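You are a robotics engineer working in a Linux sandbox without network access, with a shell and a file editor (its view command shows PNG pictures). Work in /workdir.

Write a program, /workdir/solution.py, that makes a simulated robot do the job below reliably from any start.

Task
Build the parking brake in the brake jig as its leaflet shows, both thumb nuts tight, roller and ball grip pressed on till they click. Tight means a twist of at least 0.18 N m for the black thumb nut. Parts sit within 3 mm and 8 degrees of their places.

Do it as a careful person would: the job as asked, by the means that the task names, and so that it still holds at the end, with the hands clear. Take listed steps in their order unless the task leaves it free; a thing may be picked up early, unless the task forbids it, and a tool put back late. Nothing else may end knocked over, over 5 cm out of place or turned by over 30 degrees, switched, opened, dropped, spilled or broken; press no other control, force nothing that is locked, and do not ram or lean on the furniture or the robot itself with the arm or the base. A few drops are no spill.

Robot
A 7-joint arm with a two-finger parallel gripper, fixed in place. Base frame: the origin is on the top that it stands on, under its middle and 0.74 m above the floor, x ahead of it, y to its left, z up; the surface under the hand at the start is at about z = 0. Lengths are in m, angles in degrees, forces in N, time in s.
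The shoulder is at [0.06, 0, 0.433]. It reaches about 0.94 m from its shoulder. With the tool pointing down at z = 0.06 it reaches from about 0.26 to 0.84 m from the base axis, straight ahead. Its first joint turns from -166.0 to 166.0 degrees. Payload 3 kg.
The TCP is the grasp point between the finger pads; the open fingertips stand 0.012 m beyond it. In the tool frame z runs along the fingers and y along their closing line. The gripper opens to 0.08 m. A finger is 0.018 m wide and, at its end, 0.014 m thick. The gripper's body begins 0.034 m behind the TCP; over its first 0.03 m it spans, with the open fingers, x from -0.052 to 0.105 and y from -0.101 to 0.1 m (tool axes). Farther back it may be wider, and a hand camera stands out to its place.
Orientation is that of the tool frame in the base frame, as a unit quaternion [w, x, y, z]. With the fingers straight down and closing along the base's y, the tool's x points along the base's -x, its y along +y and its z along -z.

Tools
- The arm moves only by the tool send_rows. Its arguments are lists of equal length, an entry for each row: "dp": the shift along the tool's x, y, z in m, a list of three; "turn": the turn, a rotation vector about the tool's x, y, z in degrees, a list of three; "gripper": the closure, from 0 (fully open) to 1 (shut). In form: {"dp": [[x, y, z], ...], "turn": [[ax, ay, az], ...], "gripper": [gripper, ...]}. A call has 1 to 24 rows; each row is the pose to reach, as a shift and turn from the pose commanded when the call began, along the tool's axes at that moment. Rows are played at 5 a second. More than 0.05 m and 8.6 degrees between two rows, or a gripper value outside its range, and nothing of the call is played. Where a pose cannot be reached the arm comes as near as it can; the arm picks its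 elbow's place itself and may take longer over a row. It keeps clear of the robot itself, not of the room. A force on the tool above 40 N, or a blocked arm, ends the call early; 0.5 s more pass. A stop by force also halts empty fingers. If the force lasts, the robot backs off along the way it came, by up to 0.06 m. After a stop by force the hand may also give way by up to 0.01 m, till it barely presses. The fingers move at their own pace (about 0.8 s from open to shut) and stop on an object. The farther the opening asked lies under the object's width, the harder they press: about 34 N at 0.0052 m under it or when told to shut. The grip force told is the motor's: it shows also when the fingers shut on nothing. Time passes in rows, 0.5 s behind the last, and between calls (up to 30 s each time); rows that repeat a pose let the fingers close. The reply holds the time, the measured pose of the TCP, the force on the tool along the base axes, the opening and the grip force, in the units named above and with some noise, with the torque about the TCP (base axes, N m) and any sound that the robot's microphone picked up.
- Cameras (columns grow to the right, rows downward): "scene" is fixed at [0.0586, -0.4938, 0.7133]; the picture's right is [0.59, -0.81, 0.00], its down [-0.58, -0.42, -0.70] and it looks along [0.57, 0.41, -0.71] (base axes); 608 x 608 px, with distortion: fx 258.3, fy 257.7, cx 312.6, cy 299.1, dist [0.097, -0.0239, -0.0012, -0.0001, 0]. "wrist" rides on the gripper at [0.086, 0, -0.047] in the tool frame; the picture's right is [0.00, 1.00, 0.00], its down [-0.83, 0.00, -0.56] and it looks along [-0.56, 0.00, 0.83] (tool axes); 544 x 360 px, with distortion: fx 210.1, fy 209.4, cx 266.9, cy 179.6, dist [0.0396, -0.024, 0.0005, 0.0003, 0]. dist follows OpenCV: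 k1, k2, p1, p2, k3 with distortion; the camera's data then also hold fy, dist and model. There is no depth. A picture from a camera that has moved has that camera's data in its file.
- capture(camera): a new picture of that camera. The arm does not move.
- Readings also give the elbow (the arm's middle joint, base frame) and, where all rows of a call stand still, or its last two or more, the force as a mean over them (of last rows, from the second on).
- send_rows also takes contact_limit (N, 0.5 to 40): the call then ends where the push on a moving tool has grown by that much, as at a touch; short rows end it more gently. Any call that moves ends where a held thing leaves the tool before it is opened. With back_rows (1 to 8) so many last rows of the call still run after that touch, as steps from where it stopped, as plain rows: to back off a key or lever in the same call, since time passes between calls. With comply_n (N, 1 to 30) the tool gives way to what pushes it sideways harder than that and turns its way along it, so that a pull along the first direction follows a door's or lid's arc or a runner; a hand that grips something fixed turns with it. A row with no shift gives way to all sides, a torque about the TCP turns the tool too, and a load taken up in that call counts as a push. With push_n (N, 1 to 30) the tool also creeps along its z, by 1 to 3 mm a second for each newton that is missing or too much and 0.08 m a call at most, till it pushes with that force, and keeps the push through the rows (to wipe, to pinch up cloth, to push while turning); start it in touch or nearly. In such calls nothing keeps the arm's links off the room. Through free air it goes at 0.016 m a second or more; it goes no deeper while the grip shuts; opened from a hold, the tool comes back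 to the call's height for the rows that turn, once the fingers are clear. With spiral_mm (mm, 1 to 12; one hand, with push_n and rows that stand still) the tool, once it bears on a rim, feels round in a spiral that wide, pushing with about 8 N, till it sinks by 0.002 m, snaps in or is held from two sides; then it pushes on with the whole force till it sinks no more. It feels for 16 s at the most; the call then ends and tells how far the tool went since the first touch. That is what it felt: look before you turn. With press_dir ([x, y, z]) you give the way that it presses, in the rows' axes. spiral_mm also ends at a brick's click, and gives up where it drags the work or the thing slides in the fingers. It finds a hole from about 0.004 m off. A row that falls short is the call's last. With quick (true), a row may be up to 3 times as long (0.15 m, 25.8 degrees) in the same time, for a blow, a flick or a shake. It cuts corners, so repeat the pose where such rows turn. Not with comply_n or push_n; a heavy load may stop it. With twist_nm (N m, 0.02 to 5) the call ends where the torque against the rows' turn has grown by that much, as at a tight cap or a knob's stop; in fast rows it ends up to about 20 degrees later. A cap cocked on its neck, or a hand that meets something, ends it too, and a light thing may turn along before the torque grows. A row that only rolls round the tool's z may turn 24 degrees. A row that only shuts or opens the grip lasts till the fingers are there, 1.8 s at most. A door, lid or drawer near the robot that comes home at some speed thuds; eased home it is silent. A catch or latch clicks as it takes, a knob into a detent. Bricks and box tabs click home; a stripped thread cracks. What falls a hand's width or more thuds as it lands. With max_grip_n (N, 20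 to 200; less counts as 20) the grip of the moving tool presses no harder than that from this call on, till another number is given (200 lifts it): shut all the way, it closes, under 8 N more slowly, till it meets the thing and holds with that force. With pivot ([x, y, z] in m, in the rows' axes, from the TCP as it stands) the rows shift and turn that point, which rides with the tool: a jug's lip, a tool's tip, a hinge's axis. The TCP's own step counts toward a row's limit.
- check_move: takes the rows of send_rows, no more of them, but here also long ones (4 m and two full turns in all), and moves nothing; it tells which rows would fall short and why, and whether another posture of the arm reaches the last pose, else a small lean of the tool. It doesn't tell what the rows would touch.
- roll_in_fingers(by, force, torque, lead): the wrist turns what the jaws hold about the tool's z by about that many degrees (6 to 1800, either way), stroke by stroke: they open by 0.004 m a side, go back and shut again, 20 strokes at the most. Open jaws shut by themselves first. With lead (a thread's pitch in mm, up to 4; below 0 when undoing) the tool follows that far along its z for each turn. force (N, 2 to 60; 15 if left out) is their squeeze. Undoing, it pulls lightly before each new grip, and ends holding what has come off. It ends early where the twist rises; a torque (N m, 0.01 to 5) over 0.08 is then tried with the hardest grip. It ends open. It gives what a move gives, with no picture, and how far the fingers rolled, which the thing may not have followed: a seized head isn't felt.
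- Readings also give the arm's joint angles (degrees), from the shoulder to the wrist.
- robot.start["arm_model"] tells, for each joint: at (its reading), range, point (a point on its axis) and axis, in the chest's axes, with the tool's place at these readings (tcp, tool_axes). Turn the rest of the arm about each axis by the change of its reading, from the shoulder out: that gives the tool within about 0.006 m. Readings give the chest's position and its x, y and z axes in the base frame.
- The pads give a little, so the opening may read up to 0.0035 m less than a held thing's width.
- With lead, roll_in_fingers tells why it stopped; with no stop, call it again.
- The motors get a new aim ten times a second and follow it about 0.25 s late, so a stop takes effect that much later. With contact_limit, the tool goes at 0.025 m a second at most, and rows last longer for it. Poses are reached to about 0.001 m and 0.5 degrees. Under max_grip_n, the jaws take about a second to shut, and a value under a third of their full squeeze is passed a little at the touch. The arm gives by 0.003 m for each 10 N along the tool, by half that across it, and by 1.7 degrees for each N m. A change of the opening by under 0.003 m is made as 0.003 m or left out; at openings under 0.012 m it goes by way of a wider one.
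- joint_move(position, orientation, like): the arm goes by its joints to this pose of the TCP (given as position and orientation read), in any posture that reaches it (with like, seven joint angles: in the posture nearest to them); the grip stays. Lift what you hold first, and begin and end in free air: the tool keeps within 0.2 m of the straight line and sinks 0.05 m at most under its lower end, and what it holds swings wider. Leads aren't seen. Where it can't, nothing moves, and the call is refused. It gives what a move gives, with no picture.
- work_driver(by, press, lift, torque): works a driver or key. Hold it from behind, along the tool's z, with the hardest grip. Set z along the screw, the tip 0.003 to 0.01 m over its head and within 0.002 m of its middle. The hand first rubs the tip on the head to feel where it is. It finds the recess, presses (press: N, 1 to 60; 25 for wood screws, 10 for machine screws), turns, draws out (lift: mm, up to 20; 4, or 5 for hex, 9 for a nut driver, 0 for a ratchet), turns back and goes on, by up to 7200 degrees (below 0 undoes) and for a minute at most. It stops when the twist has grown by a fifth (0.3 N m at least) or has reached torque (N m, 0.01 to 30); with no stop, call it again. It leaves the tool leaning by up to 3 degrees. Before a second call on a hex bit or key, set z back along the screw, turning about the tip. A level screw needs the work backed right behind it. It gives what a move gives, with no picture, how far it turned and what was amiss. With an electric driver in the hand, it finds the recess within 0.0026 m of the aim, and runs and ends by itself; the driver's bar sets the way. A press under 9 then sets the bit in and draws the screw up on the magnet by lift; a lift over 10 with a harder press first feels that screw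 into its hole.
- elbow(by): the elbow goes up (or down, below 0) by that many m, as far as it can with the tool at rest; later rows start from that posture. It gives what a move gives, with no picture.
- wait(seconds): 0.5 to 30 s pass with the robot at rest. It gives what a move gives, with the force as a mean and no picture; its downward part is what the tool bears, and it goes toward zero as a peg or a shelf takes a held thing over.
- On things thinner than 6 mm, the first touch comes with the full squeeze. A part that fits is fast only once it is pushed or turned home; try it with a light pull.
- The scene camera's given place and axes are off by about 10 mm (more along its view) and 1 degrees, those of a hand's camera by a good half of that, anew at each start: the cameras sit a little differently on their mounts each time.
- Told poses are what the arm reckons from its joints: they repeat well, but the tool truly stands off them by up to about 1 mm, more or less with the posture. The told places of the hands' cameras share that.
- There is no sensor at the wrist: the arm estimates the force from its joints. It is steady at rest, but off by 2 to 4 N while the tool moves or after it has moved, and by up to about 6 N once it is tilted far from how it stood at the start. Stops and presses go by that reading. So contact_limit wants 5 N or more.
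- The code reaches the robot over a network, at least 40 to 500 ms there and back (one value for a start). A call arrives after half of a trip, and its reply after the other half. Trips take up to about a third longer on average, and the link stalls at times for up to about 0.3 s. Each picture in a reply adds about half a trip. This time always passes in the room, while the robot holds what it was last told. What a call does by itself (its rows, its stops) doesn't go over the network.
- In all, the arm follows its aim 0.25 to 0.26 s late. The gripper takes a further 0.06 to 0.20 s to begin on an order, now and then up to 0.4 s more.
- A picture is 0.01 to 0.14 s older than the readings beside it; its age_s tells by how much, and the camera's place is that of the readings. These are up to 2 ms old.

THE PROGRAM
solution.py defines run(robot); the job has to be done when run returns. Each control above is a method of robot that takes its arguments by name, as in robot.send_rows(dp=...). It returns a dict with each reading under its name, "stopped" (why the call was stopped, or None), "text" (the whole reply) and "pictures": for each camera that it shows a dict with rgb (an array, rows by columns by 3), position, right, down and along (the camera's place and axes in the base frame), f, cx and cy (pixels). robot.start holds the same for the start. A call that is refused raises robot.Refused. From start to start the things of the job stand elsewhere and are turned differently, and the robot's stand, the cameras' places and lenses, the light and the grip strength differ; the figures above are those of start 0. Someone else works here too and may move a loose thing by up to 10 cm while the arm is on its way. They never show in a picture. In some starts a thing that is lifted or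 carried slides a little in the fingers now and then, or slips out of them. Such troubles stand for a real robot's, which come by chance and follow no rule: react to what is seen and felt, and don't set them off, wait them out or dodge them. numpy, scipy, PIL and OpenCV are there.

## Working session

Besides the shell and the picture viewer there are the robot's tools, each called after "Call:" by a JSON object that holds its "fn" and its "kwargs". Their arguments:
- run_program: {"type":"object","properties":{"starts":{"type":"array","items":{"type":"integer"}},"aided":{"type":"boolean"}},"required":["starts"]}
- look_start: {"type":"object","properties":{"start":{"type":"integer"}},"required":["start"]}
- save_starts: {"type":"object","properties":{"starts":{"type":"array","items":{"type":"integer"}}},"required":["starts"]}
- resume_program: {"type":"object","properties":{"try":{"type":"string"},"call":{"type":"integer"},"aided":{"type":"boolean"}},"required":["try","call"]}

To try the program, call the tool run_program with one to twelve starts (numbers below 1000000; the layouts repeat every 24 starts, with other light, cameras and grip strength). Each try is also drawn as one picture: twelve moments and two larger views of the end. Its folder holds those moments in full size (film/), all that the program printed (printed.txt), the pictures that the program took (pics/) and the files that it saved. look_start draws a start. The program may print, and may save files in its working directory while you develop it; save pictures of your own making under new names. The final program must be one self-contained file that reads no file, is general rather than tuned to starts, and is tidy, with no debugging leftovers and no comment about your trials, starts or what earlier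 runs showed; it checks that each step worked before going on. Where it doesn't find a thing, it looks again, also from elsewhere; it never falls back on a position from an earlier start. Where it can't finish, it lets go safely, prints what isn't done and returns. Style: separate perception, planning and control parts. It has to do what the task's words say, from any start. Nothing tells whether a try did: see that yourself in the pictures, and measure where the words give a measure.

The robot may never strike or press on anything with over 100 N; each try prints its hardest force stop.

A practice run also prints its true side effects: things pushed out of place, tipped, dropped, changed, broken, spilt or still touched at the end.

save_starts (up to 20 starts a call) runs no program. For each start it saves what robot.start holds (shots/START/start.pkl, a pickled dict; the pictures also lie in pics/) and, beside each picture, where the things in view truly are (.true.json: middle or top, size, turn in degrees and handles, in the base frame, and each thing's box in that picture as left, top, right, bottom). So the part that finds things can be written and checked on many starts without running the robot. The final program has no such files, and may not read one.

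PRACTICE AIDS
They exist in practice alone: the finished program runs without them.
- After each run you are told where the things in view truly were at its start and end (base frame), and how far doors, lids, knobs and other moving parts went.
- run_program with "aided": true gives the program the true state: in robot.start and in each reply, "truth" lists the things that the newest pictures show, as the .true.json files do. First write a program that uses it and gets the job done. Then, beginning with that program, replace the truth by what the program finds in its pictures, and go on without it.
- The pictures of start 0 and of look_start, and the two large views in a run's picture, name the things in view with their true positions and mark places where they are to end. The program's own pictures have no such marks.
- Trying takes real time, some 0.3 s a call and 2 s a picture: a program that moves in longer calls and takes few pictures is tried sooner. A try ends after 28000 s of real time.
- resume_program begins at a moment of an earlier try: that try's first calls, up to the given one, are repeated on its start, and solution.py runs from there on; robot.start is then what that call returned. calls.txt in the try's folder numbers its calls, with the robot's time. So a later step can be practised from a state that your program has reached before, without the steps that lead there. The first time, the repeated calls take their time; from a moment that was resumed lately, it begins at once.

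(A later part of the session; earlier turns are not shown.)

View /workdir/dev/v/a.png

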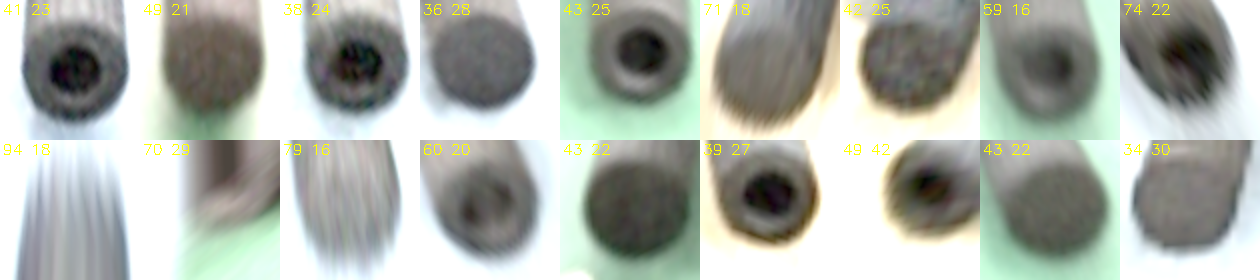

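```bash
cd /workdir && wc -l src/* && cat src/a_geometry.py
```

```text
  254 src/a_geometry.py
  135 src/b_shapes.py
  213 src/c1_views.py
  224 src/c2_search.py
   35 src/c3_world.py
   90 src/d1_kinematics.py
  136 src/d2_room.py
   70 src/e1_arm.py
   81 src/f1_eyes.py
 1238 total
"""Builds the parking brake in the brake jig, as its leaflet shows.

Lengths are in metres (shapes are written in millimetres), angles in degrees, and poses are 4 x 4 matrices.
The file has these parts: geometry, shapes, perception, planning, control and the job itself.
"""
import itertools
from functools import cached_property

import cv2
import numpy as np
from scipy.spatial import ConvexHull, cKDTree
from scipy.spatial.transform import Rotation

MM = 1e-3
EX, EY, EZ = np.eye(3)


class Trouble(Exception):
    """A step did not go as planned."""


# ======================================================================================================================
# Geometry
# ======================================================================================================================

def unit(v):
    v = np.asarray(v, float)
    return v / np.maximum(np.linalg.norm(v, axis=-1, keepdims=True), 1e-12)


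def turn(axis, degrees):
    return Rotation.from_rotvec(np.radians(degrees) * unit(axis)).as_matrix()


def turn_vector(rotation):
    return Rotation.from_matrix(rotation).as_rotvec(degrees=True)


def angle_between(a, b):
    return np.degrees(np.arccos(np.clip(np.dot(unit(a), unit(b)), -1, 1)))


def align(a, b):
    """The smallest rotation that takes direction a to direction b."""
    axis = np.cross(a, b)
    if np.linalg.norm(axis) < 1e-9:
        axis = np.cross(a, EX if abs(unit(a)[0]) < 0.9 else EY)
    return turn(axis, angle_between(a, b))


def pose(position=(0, 0, 0), rotation=np.eye(3)):
    result = np.eye(4)
    result[:3, :3], result[:3, 3] = rotation, position
    return result


def flat_pose(x, y, z, yaw=0.0):
    return pose((x, y, z), turn(EZ, yaw))


def yaw_of(frame):
    return np.degrees(np.arctan2(frame[1, 0], frame[0, 0]))


def inverse(frame):
    return pose(-frame[:3, :3].T @ frame[:3, 3], frame[:3, :3].T)


def apply(frame, points):
    return np.asarray(points) @ frame[:3, :3].T + frame[:3, 3]


def shifted(frame, by):
    return pose(frame[:3, 3] + by, frame[:3, :3])


def nudged(frame, step, centre):
    """The frame after a shift step[:3] and a turn step[3:] (radians) about centre."""
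    rotation = Rotation.from_rotvec(step[3:]).as_matrix()
    return pose(centre + step[:3] + rotation @ (frame[:3, 3] - centre), rotation @ frame[:3, :3])


def blend(a, b, share):
    rotation = Rotation.from_rotvec(turn_vector(b[:3, :3] @ a[:3, :3].T) * share, degrees=True).as_matrix()
    return pose(a[:3, 3] + share * (b[:3, 3] - a[:3, 3]), rotation @ a[:3, :3])


def apart(a, b):
    """Distance and angle between two poses."""
    return np.linalg.norm(a[:3, 3] - b[:3, 3]), np.linalg.norm(turn_vector(b[:3, :3] @ a[:3, :3].T))


class Grid:
    """Cubic cells that fill a box."""

    def __init__(self, low, high, cell):
        self.low, self.cell = low.astype(np.float32), np.float32(cell)
        self.points = np.stack(np.meshgrid(*[np.arange(a, b, cell) for a, b in zip(low, high)], indexing='ij'), -1)
        self.shape = self.points.shape[:3]

    def cells(self, points):
        """Indices of the cells nearest to the points."""
        return tuple(np.clip(((points[..., k] - self.low[k]) / self.cell + 0.5).astype(np.int32), 0, self.shape[k] - 1)
                     for k in range(3))


class Solid:
    """A convex solid, the hull of some points (mm). A bore only lends its rims to the outline of its body."""

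    def __init__(self, points, material, bore=False):
        hull = ConvexHull(np.asarray(points, float) * MM)
        self.material, self.bore = material, bore
        self.corners = hull.points[hull.vertices]
        self.planes = np.unique(np.round(hull.equations, 7), axis=0)
        self.triangles = hull.points[hull.simplices]
        self.centre = (self.corners.min(0) + self.corners.max(0)) / 2
        self.radius = np.linalg.norm(self.corners - self.centre, axis=1).max()
        self.large = self.radius > 0.1
        face, side = np.nonzero(hull.neighbors > np.arange(len(hull.neighbors))[:, None])
        normals = np.stack([hull.equations[face, :3], hull.equations[hull.neighbors[face, side], :3]], 1)
        ends = np.stack([self.triangles[face, (side + 1) % 3], self.triangles[face, (side + 2) % 3]], 1)
        bent = np.sum(normals[:, 0] * normals[:, 1], 1) < 0.99999
        self.edge_ends, self.edge_normals = ends[bent], normals[bent]

    def distance(self, points):
        """Negative inside; outside, never more than the true distance."""
        return (points @ self.planes[:, :3].T + self.planes[:, 3]).max(-1)

    def blocks(self, points, rays):
        """Which of the rays from the points pass through the solid."""
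        outside = points @ self.planes[:, :3].T + self.planes[:, 3] + 0.1 * MM
        rate = rays @ self.planes[:, :3].T
        cross = -outside / np.where(np.abs(rate) < 1e-12, 1e-12, rate)
        return np.maximum(np.where(rate < 0, cross, 0).max(1), 0) < np.where(rate >= 0, cross, 1).min(1)

    def surface(self, spacing):
        """Points all over the solid, about spacing apart; of a large solid, along its edges only."""
        if self.large:
            spacing = self.radius / 25
            return np.vstack([np.linspace(a, b, 2 + int(np.linalg.norm(b - a) / spacing)) for a, b in self.edge_ends])
        points = [self.corners]
        for a, b, c in self.triangles:
            steps = int(np.ceil(max(np.linalg.norm(b - a), np.linalg.norm(c - a), np.linalg.norm(c - b)) / spacing))
            i, j = np.triu_indices(steps + 1)
            points.append(a + np.outer(i, b - a) / steps + np.outer(j - i, c - a) / steps)
        points = np.vstack(points)
        return points[np.unique(np.floor(points / spacing), axis=0, return_index=True)[1]]


def ring(x, y, z, radius):
    sides = 16 if radius < 2.5 or radius > 30 else 24 if radius < 7 else 36
    angles = np.arange(sides) * 2 * np.pi / sides
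    radius *= 1 + (np.pi / sides) ** 2 / 3
    return np.c_[x + radius * np.cos(angles), y + radius * np.sin(angles), np.full(sides, z)]


def slab(discs, bottom, top, material):
    """An upright plate whose outline is the hull of discs (x, y, radius)."""
    return Solid(np.vstack([ring(x, y, z, radius) for x, y, radius in discs for z in (bottom, top)]), material)


def pin(x, y, radius, bottom, top, material, taper=0.0, tip=0.0):
    """An upright cylinder whose radius shrinks by taper over the last tip of its length."""
    rings = [(bottom, radius), (top - tip, radius), (top, radius - taper)]
    return Solid(np.vstack([ring(x, y, z, r) for z, r in rings]), material)


def bore(x, y, radius, bottom, top, material):
    return Solid(np.vstack([ring(x, y, z, radius) for z in (bottom, top)]), material, bore=True)


def box(xs, ys, zs, material=None):
    return Solid(list(itertools.product(xs, ys, zs)), material)


def sphere(z, radius, material):
    angles = np.radians(np.arange(-84, 85, 12))
    rings = [ring(0, 0, z + radius * np.sin(a), radius * np.cos(a) * 1.002) for a in angles]
    return Solid(np.vstack(rings), material)


class Body:
    """A rigid thing made of solids, with samples of its edges (for sight) and of its surface (for clearance)."""

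    def __init__(self, solids, edge_step=1.2 * MM, surface_step=2.5 * MM):
        self.solids = [solid for solid in solids if not solid.bore]
        self.corners = np.vstack([solid.corners for solid in self.solids])
        self.centre = (self.corners.min(0) + self.corners.max(0)) / 2
        self.radius = np.linalg.norm(self.corners - self.centre, axis=1).max()
        self.solid_centres = np.array([solid.centre for solid in self.solids])
        self.solid_radii = np.array([solid.radius for solid in self.solids])
        self.surface = np.vstack([solid.surface(surface_step) for solid in self.solids])
        samples = [self._edge_samples(solid, edge_step) for solid in solids]
        self.edge_points, self.edge_tangents, self.edge_normals, self.edge_lengths = map(np.concatenate, zip(*samples))
        self.edge_solid = np.concatenate([np.full(len(s[0]), k) for k, s in enumerate(samples)])
        self.edge_is_rim = np.array([solid.bore for solid in solids])[self.edge_solid]
        self.edge_material = np.array([solid.material or '' for solid in solids])[self.edge_solid]
        self.edge_is_sharp = np.sum(self.edge_normals[:, 0] * self.edge_normals[:, 1], 1) < 0.65

    def _edge_samples(self, solid, step):
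        along = solid.edge_ends[:, 1] - solid.edge_ends[:, 0]
        lengths = np.linalg.norm(along, axis=1)
        counts = np.maximum(1, np.round(lengths / step)).astype(int)
        edge = np.repeat(np.arange(len(counts)), counts)
        share = (np.concatenate([np.arange(n) for n in counts]) + 0.5) / counts[edge]
        points, normals = solid.edge_ends[edge, 0] + share[:, None] * along[edge], solid.edge_normals[edge]
        keep = np.ones(len(points), bool)
        if solid.bore:
            keep = np.abs(normals[:, :, 2]).max(1) > 0.99
        else:
            lean = 0.05 * MM * unit(normals[:, 0] - normals[:, 1])
            for other in self.solids:
                if other is not solid:
                    covered = [other.distance(points + sign * lean) < 0 for sign in (1, -1)]
                    keep &= ~(covered[0] | covered[1]) if other.material == solid.material else ~(
                        covered[0] & covered[1])
        return points[keep], unit(along)[edge][keep], normals[keep], (lengths / counts)[edge][keep]

    def distance(self, points):
        return np.min([solid.distance(points) for solid in self.solids], axis=0)

    def may_block(self, points, eye):
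        rays = eye - points
        share = np.clip(np.sum((self.centre - points) * rays, 1) / np.sum(rays * rays, 1), 0, 1)
        return np.linalg.norm(points + share[:, None] * rays - self.centre, axis=1).min() < self.radius

    def blocks(self, points, eye):
        """Which of the points the body hides from the eye."""
        rays = eye - points
        offsets = self.solid_centres[:, None] - points
        share = np.clip(np.sum(offsets * rays, 2) / np.sum(rays * rays, 1), 0, 1)
        near = np.linalg.norm(share[..., None] * rays - offsets, axis=2) < self.solid_radii[:, None]
        hidden = np.zeros(len(points), bool)
        for solid, rows in zip(self.solids, near):
            if rows.any():
                hidden[rows] |= solid.blocks(points[rows], rays[rows])
        return hidden

    def outline(self, eye, most):
        """Every so-manieth of the edge samples that show from the eye, which of them lie on the silhouette, and the
        stride."""
        facing = np.einsum('nij,nj->ni', self.edge_normals, eye - self.edge_points) > 0
        contour = (facing[:, 0] != facing[:, 1]) & ~self.edge_is_rim
        cap_shows = np.any(facing & (np.abs(self.edge_normals[:, :, 2]) > 0.99), axis=1)
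        index = np.flatnonzero(np.where(self.edge_is_rim, cap_shows, contour | (facing.all(1) & self.edge_is_sharp)))
        stride = 1 + len(index) // most
        index = index[::stride]
        index = index[~self.blocks(self.edge_points[index], eye)]
        points, contour = self.edge_points[index], contour[index]
        across = unit(np.cross(points - eye, self.edge_tangents[index]))
        beside = points + 1 * MM * across * np.sign(np.einsum('ni,nki->n', across, self.edge_normals[index]))[:, None]
        if len(self.solids) > 1 and self.radius < 0.1:
            contour &= ~self.blocks(2 * beside - eye, eye)
        return index, contour, stride
```

```bash
cd /workdir && cat src/b_shapes.py
```

```text
# ======================================================================================================================
# Shapes (mm). A part's z is up when it is built in; the jig's x runs along its label and its y towards the leaflet.
# ======================================================================================================================

STUD_PITCH, LINK_PITCH = 56.6, 47.2
JIG_PLATE = box((-99.5, 99.5), (-87.4, 87.4), (0, 14), 'green')
JIG = Body(
    [JIG_PLATE, box((-71.4, -0.3), (-71.7, -59.2), (13.9, 14.15), 'grey')]
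    + [pin(x, y, 4.5, 14, 23.4, 'grey', 1.3, 3) for x, y in
       ((-26.8, -2.2), (-8.3, -15.1), (1.7, 24.3), (35.9, -15.1), (67.9, 4.6))]
    + [pin(x, y, 4, 14, 34, 'grey', 1.45, 3.7) for x, y in ((-73.3, 41.2), (-55.4, 62.7), (44.5, -55), (71.8, -50.3))]
    + [pin(x, y, 8.1, 14, 25, 'grey') for x, y in ((-82.2, 67.1), (60.6, -66.4))]
    + [pin(x, y, 5.2, 14, 14.8, 'black') for x in (-90, 90) for y in (-78.8, 78.8)], edge_step=1.6 * MM)

BOARD_PLATE = box((-95, 95), (-115, 115), (0, 10), 'wood')
FIRST_BOARD = Body(
    [BOARD_PLATE] + [box((x - 4, x + 4), (y - 16, y + 16), (10, 18), 'wood') for x, y in
                     ((-64, 89), (36.5, 89), (-50, 23), (8, 23))]
    + [pin(66.5, y, r, 10, top, 'grey') for y in (-32, -87.5) for r, top in ((6, 18), (3, 23))], edge_step=3 * MM)
SECOND_BOARD = Body(
    [BOARD_PLATE] + [box((x - 4, x + 4), ys, (10, 18), 'wood') for x in (16, 43) for ys in ((-42, 13), (-104, -76))]
    + [pin(x, y, r, 10, top, 'grey') for x, y, foot in
       ((-66, 89, 6), (-5, 89, 6), (61, 87, 6), (-68.5, 29, 9), (-69, -33, 6), (-69, -88, 6))
       for r, top in ((foot, 18), (3, 23))], edge_step=3 * MM)
LEAFLET = Body([Solid([(x, y, z) for x in (-210, 210) for y, z in ((0, 0), (0, 3), (150, 265), (193, 0))], 'grey')],
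               edge_step=5 * MM, surface_step=0.02)

# The bench's fixtures and the wall, in the jig's frame, and the robot's own stand, in the base frame.
FIXTURES = Body([box((250, 668), (142, 520), (0, 104)), box((-547, -333), (158, 432), (0, 14)),
                 box((-550, -326), (171, 206), (0, 212)), box((-528, -352), (206, 375), (0, 105)),
                 box((-900, -600), (-100, 520), (0, 270)),
                 box((468, 700), (-112, 132), (0, 30)), box((490, 700), (-112, 132), (0, 95)),
                 box((-900, 900), (515, 600), (0, 1500))], edge_step=0.5, surface_step=0.04)
STAND = Body([box((-140, 151), (-133, 219), (72, 104)), pin(0, 0, 130, 0, 72, None), pin(-12, 203, 35, 104, 1200, None),
              pin(60, 0, 78, 104, 250, None, 20, 90), box((-90, 60), (-95, 95), (104, 200)),
              pin(60, 0, 62, 250, 520, None)], edge_step=0.5, surface_step=0.02)

# The hand, in the tool frame. The finger is the one on the +y side, shut.
PALM = Body([Solid([(sx * x, sy * y, z) for sx in (-1, 1) for sy in (-1, 1)
                    for x, y, z in ((19, 94, -34), (22, 102, -42), (24, 104, -78), (32, 100, -105), (32, 45, -126))], None),
             box((-52, 30), (-18, 18), (-110, -46)),
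             Solid([(x, y, z) for y in (-16, 16) for x, z in
                    ((72, -66), (99, -50), (116, -72), (90, -90), (30, -110), (30, -95))], None)],
            edge_step=0.05, surface_step=9 * MM)
FINGER = Body([box((-9, 9), (0, 14.5), (-6, 12)),
               Solid([(sx * x, y, z) for sx in (-1, 1) for x, y, z in
                      ((9, 0, -6), (9, 15, -3), (10.5, 26, -24), (10.5, 26, -36), (10.5, 2, -36))], None)],
              edge_step=1.2 * MM, surface_step=4 * MM)
CAMERA = pose((0.0857, 0, -0.0477), turn(EY, -34.2) @ turn(EZ, 90))
DOWN = np.diag([-1.0, 1.0, -1.0])


def fingers(tool, gap):
    return [(FINGER, tool @ flat_pose(0, side * gap / 2, 0, 90 - 90 * side)) for side in (1, -1)]


def bores(xs, radius, top, material):
    return [bore(x, 0, radius, 0, top, material) for x in xs]


MOUNT = Body([slab([(0, 0, 14.2), (STUD_PITCH, 0, 14.2)], 0, 7.5, 'black'), box((31, 63), (0, 50.6), (0, 7.5), 'black'),
              box((31, 63), (14.3, 50.6), (7.5, 33.8), 'black')]
             + [pin(x, 0, 3.85, 7.5, 36, 'black') for x in (0, STUD_PITCH)]
             + [pin(x, 0, 3.9, 36, 50, 'grey', 0.8, 2) for x in (0, STUD_PITCH)])
BUSH = Body([pin(0, 0, 10, 0, 3.2, 'orange'), pin(0, 0, 6.05, 3.2, 13.6, 'orange')] + bores([0], 4.1, 13.6, 'orange'))
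LEVER = Body([pin(0, 0, 12, 0, 9.9, 'blue'), slab([(28.3, 0, 8.9), (-96.2, 0, 8.9)], 0, 9.9, 'blue'),
              pin(28.3, 0, 2.4, 9.9, 20.6, 'grey', 0.5, 1), pin(-96.2, 0, 3.5, 9.9, 24.4, 'grey', 0.5, 1)]
             + bores([0], 6.6, 9.9, 'blue'))
SHOE_ARM = Body([pin(0, 0, 12, 0, 9.9, 'grey'), slab([(0, 0, 9), (73, 0, 9)], 0, 9.9, 'grey'),
                 pin(40.6, 0, 2.5, 9.9, 20.6, 'grey', 0.5, 1), pin(73, 0, 4.85, 9.9, 46.3, 'grey', 0.5, 1)]
                + bores([0], 6.65, 9.9, 'grey'))
LINK = Body([slab([(0, 0, 8), (LINK_PITCH, 0, 8)], 0, 6.8, 'orange')] + bores([0, LINK_PITCH], 3.6, 6.8, 'orange'))
COLLAR = Body([pin(0, 0, 9, 0, 10.9, 'grey')] + bores([0], 4.3, 10.9, 'grey'))
COVER = Body([slab([(0, 0, 12.9), (STUD_PITCH, 0, 12.9), (STUD_PITCH / 2, -21, 8)], 0, 5.8, 'grey')]
             + bores([0, STUD_PITCH], 4.6, 5.8, 'grey'))
NUT = Body([pin(0, 0, 13, 6, 15.7, 'black'), pin(0, 0, 8, 0, 6, 'black')] + bores([0], 4.75, 15.7, 'black'))
ROLLER = Body([pin(0, 0, 11.1, 0, 46, 'black')])
BALL = Body([sphere(21.5, 15.7, 'red'), pin(0, 0, 8.8, 0, 12, 'red')])


class Kind:
    """A sort of part: its body, its main colour, how it mostly rests, and points within it and on its skin."""

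    def __init__(self, name, body, material, rest=np.eye(3), round_=False):
        self.name, self.body, self.material, self.rest, self.round = name, body, material, rest, round_
        self.grid = Grid(body.corners.min(0) - 4 * MM, body.corners.max(0) + 5 * MM, 1 * MM)
        self.skin = body.surface[::1 + len(body.surface) // 60]
        points = np.random.default_rng(0).permutation(self.grid.points.reshape(-1, 3))[:8000]
        depth = np.min([solid.distance(points) for solid in body.solids if solid.material == material], axis=0)
        self.inside = points[np.abs(depth + 1.5 * MM) < 0.9 * MM][:80]

    @cached_property
    def distances(self):
        return np.stack([self.body.distance(layer) for layer in self.grid.points]).astype(np.float32)


class Furnishing:
    """A sort of thing that stands level, with points just inside and just outside of its main colour."""
    round = False

    def __init__(self, name, body, material, probes):
        self.name, self.body, self.material, (self.inside, self.outside) = name, body, material, probes


def frame_of_points(xs, ys, z, inset):
    """Points along a rectangle, drawn in by inset (mm)."""
    xs, ys = (np.linspace(low + inset, high - inset, 9) for low, high in (xs, ys))
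    return np.array([(x, y, z) for x in xs for y in ys if x in xs[[0, -1]] or y in ys[[0, -1]]]) * MM


def plate_probes(half_x, half_y, top, blanks=()):
    xs, ys = (-half_x, half_x), (-half_y, half_y)
    return (np.vstack([frame_of_points(xs, ys, top, inset) for inset in (5, 22)]),
            np.vstack([frame_of_points(xs, ys, top, -7), np.reshape(blanks, (-1, 3)) * MM]))


def leaflet_probes():
    def border(inset):
        sides = [(side * (210 - inset), 0.492 * up, 0.87 * up) for side in (-1, 1) for up in range(10, 130, 15)]
        return np.array(sides + [(x, 0.7 * inset, max(0, 1.2 * inset)) for x in range(-200, 201, 20)]) * MM
    return np.vstack([border(6), border(20)]), border(-12)


ON_ITS_SIDE = turn(EY, 90)
KINDS = {kind.name: kind for kind in (
    Furnishing('jig', JIG, 'green', plate_probes(99.5, 87.4, 14, [(x, -65.5, 14) for x in range(-68, 0, 6)])),
    Furnishing('first board', FIRST_BOARD, 'wood', plate_probes(95, 115, 10)),
    Furnishing('second board', SECOND_BOARD, 'wood', plate_probes(95, 115, 10)),
    Furnishing('leaflet', LEAFLET, 'grey', leaflet_probes()),
    Kind('mount', MOUNT, 'black'), Kind('bush', BUSH, 'orange', round_=True), Kind('lever', LEVER, 'blue'),
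    Kind('shoe arm', SHOE_ARM, 'grey'), Kind('link', LINK, 'orange'), Kind('collar', COLLAR, 'grey', round_=True),
    Kind('cover', COVER, 'grey'), Kind('thumb nut', NUT, 'black', round_=True),
    Kind('roller', ROLLER, 'black', ON_ITS_SIDE, True), Kind('ball grip', BALL, 'red', ON_ITS_SIDE, True))}
```

```bash
cd /workdir && cat src/c1_views.py
```

```text
# ======================================================================================================================
# Perception: pictures, colours and edges
# ======================================================================================================================

def ramp(value, none, full):
    return np.clip((value - none) / (full - none), 0, 1)


def bench_colour(rgb):
    """The colour of the blue-grey bench, against which all other colours are judged."""
    pixels = cv2.GaussianBlur(rgb.astype(np.float32), (0, 0), 1.5)[::2, ::2].reshape(-1, 3) + 4
    blueness = np.log(pixels[:, 2] / pixels[:, 0])
    plain = (np.abs(np.log(pixels[:, 1] ** 2 / (pixels[:, 0] * pixels[:, 2]))) < 0.25) & (pixels[:, 1] > 35)
    counts, edges = np.histogram(blueness[plain], 120, (-0.3, 0.9))
    counts = np.convolve(counts, np.ones(5), 'same')
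    bluest = np.flatnonzero(counts > 0.25 * counts.max())[-1]
    peak = edges[max(0, bluest - 8) + counts[max(0, bluest - 8):].argmax()]
    return np.median(pixels[plain & (np.abs(blueness - peak) < 0.04)], 0)


# How much a pixel looks like each material, from its blueness, greenness and lightness (logarithms; bench = 0).
MATERIALS = {
    'bench': lambda b, g, v: ramp(np.abs(b), 0.16, 0.08) * ramp(np.abs(g), 0.12, 0.06),
    'wood': lambda b, g, v: ramp(np.abs(b + 0.7), 0.3, 0.16) * ramp(np.abs(g - 0.05), 0.14, 0.08),
    'green': lambda b, g, v: ramp(g, 0.07, 0.15) * ramp(np.abs(b + 0.13), 0.4, 0.25),
    'blue': lambda b, g, v: ramp(b, 0.15, 0.4) * ramp(g, 0.25, 0.1),
    'red': lambda b, g, v: ramp(g - 0.1 * b, -0.03, -0.15) * ramp(b, -0.4, -0.7),
    'orange': lambda b, g, v: ramp(b, -0.9, -1.2) * ramp(g - 0.1 * b, -0.15, -0.03),
    'black': lambda b, g, v: ramp(np.abs(b + 0.25) - 0.4 * ramp(v, -0.8, -1.7), 0.24, 0.13)
    * ramp(g - 0.2 * ramp(v, -1.6, -2.6), 0.13, 0.06) * ramp(v, 0.3, -0.2),
    'grey': lambda b, g, v: ramp(np.abs(b + 0.29), 0.23, 0.13) * ramp(np.abs(g), 0.12, 0.06) * ramp(v, -1.1, -0.7)}


class View:
    """One picture with its camera."""

    def __init__(self, picture, bench, mounting=np.eye(4)):
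        self.rgb, self.bench = picture['rgb'], bench
        axes = Rotation.from_matrix(np.c_[picture['right'], picture['down'], picture['along']]).as_matrix()
        self.told = pose(picture['position'], axes)
        self.pose = self.told @ mounting
        self.focal, self.centre = np.array([picture['f'], picture['fy']]), np.array([picture['cx'], picture['cy']])
        self.distortion = np.array(picture['dist'], float)
        self.image = cv2.GaussianBlur(self.rgb.astype(np.float32), (0, 0), 0.6)
        self.hand = []
        self._likeness = {}

    @property
    def eye(self):
        return self.pose[:3, 3]

    def likeness(self, material):
        if material not in self._likeness:
            logs = np.log((self.image + 4) / self.bench.astype(np.float32))
            blueness, greenness = logs[..., 2] - logs[..., 0], logs[..., 1] - (logs[..., 0] + logs[..., 2]) / 2
            self._likeness[material] = MATERIALS[material](blueness, greenness, logs.mean(2)).astype(np.float32)
        return self._likeness[material]

    def project(self, points):
        """Pixels of points, and which of them lie inside the picture."""
        local = apply(inverse(self.pose), points)
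        flat = local[..., :2] / np.maximum(local[..., 2:], 5 * MM)
        x, y = flat[..., 0], flat[..., 1]
        k1, k2, p1, p2, k3 = self.distortion
        r2 = np.minimum(x * x + y * y, 3.0)
        bent = flat * (1 + r2 * (k1 + r2 * (k2 + r2 * k3)))[..., None]
        bent += np.stack([2 * p1 * x * y + p2 * (r2 + 2 * x * x), p1 * (r2 + 2 * y * y) + 2 * p2 * x * y], -1)
        pixels = bent * self.focal + self.centre
        size = np.array(self.rgb.shape[1::-1])
        return pixels, (local[..., 2] > 0.02) & np.all((pixels > 3) & (pixels < size - 4), -1)

    def pixel_rates(self, points):
        """How the pixels of points move with them (n x 2 x 3)."""
        local = apply(inverse(self.pose), points)
        rates = self.pose[:3, :2].T[None] - (local[:, :2] / local[:, 2:])[:, :, None] * self.pose[:3, 2]
        return rates * (self.focal / local[:, 2:])[:, :, None]

    def sees(self, points, others=()):
        """Which points lie in the picture and are hidden neither by the fingers nor by the other things."""
        shown = self.project(points)[1]
        for body, frame in itertools.chain(self.hand, others):
            back = inverse(frame)
            if shown.any() and body.may_block(apply(back, points), apply(back, self.eye)):
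                shown[shown] = ~body.blocks(apply(back, points[shown]), apply(back, self.eye))
        return shown


def sample(image, pixels):
    """Image values at a grid of pixels."""
    return cv2.remap(image, pixels.astype(np.float32), None, cv2.INTER_LINEAR, borderMode=cv2.BORDER_REPLICATE)


class Outline:
    """The edges that a body shows in one view, to be matched with the picture's edges."""

    def __init__(self, view, body, frame, others=(), most=400):
        index, contour, stride = body.outline(apply(inverse(frame), view.eye), most)
        shown = view.sees(apply(frame, body.edge_points[index]), others)
        self.shown = body.edge_lengths[index] @ shown / body.edge_lengths[index].sum()
        self.view, self.contour, index = view, contour[shown], index[shown]
        self.points, self.tangents = body.edge_points[index], body.edge_tangents[index]
        self.materials, self.rim = body.edge_material[index], body.edge_is_rim[index]
        self.outward = body.edge_normals[index].sum(1)
        self.outward[self.rim] *= (-1, -1, 0)
        self.lengths = body.edge_lengths[index] * stride

    def match(self, frame, reach):
        """Per sample: its place, its pixel rate across the edge, the offset to the edge seen, a weight, its length."""
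        if not len(self.points):
            return np.zeros((0, 3)), np.zeros((0, 3)), np.zeros(0), np.zeros(0), np.zeros(0)
        view, points = self.view, apply(frame, self.points)
        pixels, rates = view.project(points)[0], view.pixel_rates(points)
        along = np.einsum('nij,nj->ni', rates, self.tangents @ frame[:3, :3].T)
        lengths, along = np.linalg.norm(along, axis=1) * self.lengths, unit(along)
        across = np.c_[along[:, 1], -along[:, 0]]
        across *= np.where(np.einsum('ni,nij,nj->n', across, rates, self.outward @ frame[:3, :3].T) < 0, -1, 1)[:, None]
        steps = np.arange(-np.ceil(5 * reach) - 4, np.ceil(5 * reach) + 7) * 0.5
        grid = pixels[:, None] + steps[:, None] * across[:, None]
        colours = sample(view.image, grid + 0.6 * along[:, None]) + sample(view.image, grid - 0.6 * along[:, None])
        contrast = np.linalg.norm(colours[:, 2:] - colours[:, :-2], axis=2)[:, 2:-4] * (50 / view.bench[1])
        likeness = np.zeros(grid.shape[:2], np.float32)
        for material in set(self.materials):
            rows = self.materials == material
            likeness[rows] = sample(view.likeness(material), grid[rows])
        inside, outside, steps = likeness[:, :-8], likeness[:, 8:], steps[3:-5]
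        fits = np.where(self.contour[:, None], inside * (1 - 0.7 * outside), 0.35 * np.maximum(inside, outside)) + 0.02
        before, middle, after = contrast[:, :-2], contrast[:, 1:-1], contrast[:, 2:]
        strength = ((middle > before) & (middle >= after)) * fits[:, 1:-1] * middle ** 2 / (middle ** 2 + 7 ** 2)
        best = np.arange(len(points)), (strength * np.exp(-0.5 * (steps[1:-1] / reach) ** 2)).argmax(1)
        bend = np.minimum(before[best] - 2 * middle[best] + after[best], -1e-6)
        offsets = steps[1:-1][best[1]] + np.clip(0.25 * (before[best] - after[best]) / bend, -0.3, 0.3)
        weights = lengths * strength[best] / (1 + (offsets / (0.8 * reach)) ** 2)
        return points, np.einsum('ni,nij->nj', across, rates), offsets, weights, lengths


def motion_rates(points, rates, centre):
    """How the samples' offsets change with a shift of their body and its turn about centre."""
    return np.c_[rates, np.cross(points - centre, rates)]


class Fit:
    """The rigid motion that lays the edges of a group of (body, pose) on the pictures' edges.

    slack tells how far the group may shift along the axes and turn about them (m, radians), and play how far each
    view may be off sideways. Outlines may also swell by a fraction of a pixel, so that a thing's apparent size doesn't
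    count for more than it can. share is the part of the edges that the pictures bear out, and shown the number
    of whole outlines that this rests on."""

    def __init__(self, group, views, others=(), slack=(0.01,) * 3 + (0.4,) * 3, reaches=(3, 2, 2, 1.5, 1, 1),
                 axes=np.eye(3), centre=None, play=0.7 * MM, most=300):
        self.group, self.views, self.others, self.most = group, views, list(others), most
        self.centre = apply(group[0][1], group[0][0].centre) if centre is None else centre
        basis = np.eye(7 + 2 * len(views))
        basis[:3, :3] = basis[3:6, 3:6] = axes
        self.stiffness = basis @ np.diag(1 / np.square([*slack, 0.15] + [play, play] * len(views))) @ basis.T
        self.motion, self.moved, self.outlines, self.drawn_at = np.eye(4), np.zeros(len(basis)), [], None
        for reach in reaches:
            self._step(reach)
        self.pose = self.motion @ group[0][1]
        sums = sum((np.array([weights.sum(), lengths @ np.where(outline.contour, 1, 0.35), outline.shown / len(group)])
                    for _, outline, (*_, weights, lengths) in self._matches(1.2)), np.zeros(3))
        self.share, self.shown = sums[0] / max(sums[1], 1e-9), sums[2]

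    def _matches(self, reach):
        now = self.motion @ pose(self.centre)
        if self.drawn_at is None or apart(now, self.drawn_at)[0] > 2 * MM or apart(now, self.drawn_at)[1] > 2:
            things, self.drawn_at = [(body, self.motion @ frame) for body, frame in self.group], now
            self.outlines = [[Outline(view, *thing, things[:k] + things[k + 1:] + self.others, self.most)
                              for k, thing in enumerate(things)] for view in self.views]
        for k, view in enumerate(self.views):
            own = slice(7 + 2 * k, 9 + 2 * k)
            motion = shifted(self.motion, view.pose[:3, :2] @ self.moved[own])
            for outline, (_, frame) in zip(self.outlines[k], self.group):
                yield own, outline, outline.match(motion @ frame, reach)

    def _step(self, reach):
        centre = apply(self.motion, self.centre)
        normal, pull = self.stiffness.copy(), -self.stiffness @ self.moved
        for own, outline, (points, rates, offsets, weights, _) in self._matches(reach):
            jacobian = np.zeros((len(points), len(pull)))
            jacobian[:, :7] = np.c_[motion_rates(points, rates, centre), outline.contour | outline.rim]
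            jacobian[:, own] = rates @ outline.view.pose[:3, :2]
            normal += jacobian.T @ (jacobian * weights[:, None]) / reach
            pull += jacobian.T @ (weights * (offsets - jacobian[:, 6] * self.moved[6])) / reach
        step = np.linalg.solve(normal, pull)
        self.motion, self.moved = nudged(self.motion, step[:6], centre), self.moved + step


def calibrate(views, jig, mounting, reaches):
    """The jig's pose and the true seat of the hand camera (as a change of its told pose), from views of the jig."""
    count, moved = len(views), np.zeros(12 + 6 * len(views))
    for reach in reaches:
        play = np.array([0.4 * MM] * 3 + [0.001] * 3) * (1 if reach < 1.6 else 2 * reach)
        slack = np.r_[[0.008] * 3, [0.02] * 3, 0.02, 0.02, 0.3 * MM, 0.002, 0.002, 0.2, np.tile(play, count)]
        normal, pull = np.diag(slack ** -2), -moved * slack ** -2
        for k, view in enumerate(views):
            own = slice(12 + 6 * k, 18 + 6 * k)
            view.pose = nudged(view.told @ mounting, moved[own], jig[:3, 3])
            points, rates, offsets, weights, _ = Outline(view, JIG, jig).match(jig, reach)
            jacobian = np.zeros((len(points), len(moved)))
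            jacobian[:, :6] = -motion_rates(points, rates, view.eye) @ np.kron(np.eye(2), view.pose[:3, :3])
            jacobian[:, 6:12] = motion_rates(points, rates, jig[:3, 3])
            jacobian[:, own] = -jacobian[:, 6:12]
            normal += jacobian.T @ (jacobian * weights[:, None])
            pull += jacobian.T @ (weights * offsets)
        step = np.linalg.solve(normal, pull)
        moved += step
        mounting, jig = mounting @ nudged(np.eye(4), step[:6], np.zeros(3)), nudged(jig, step[6:12], jig[:3, 3])
    for view in views:
        view.pose = view.told @ mounting
    return jig, mounting
```

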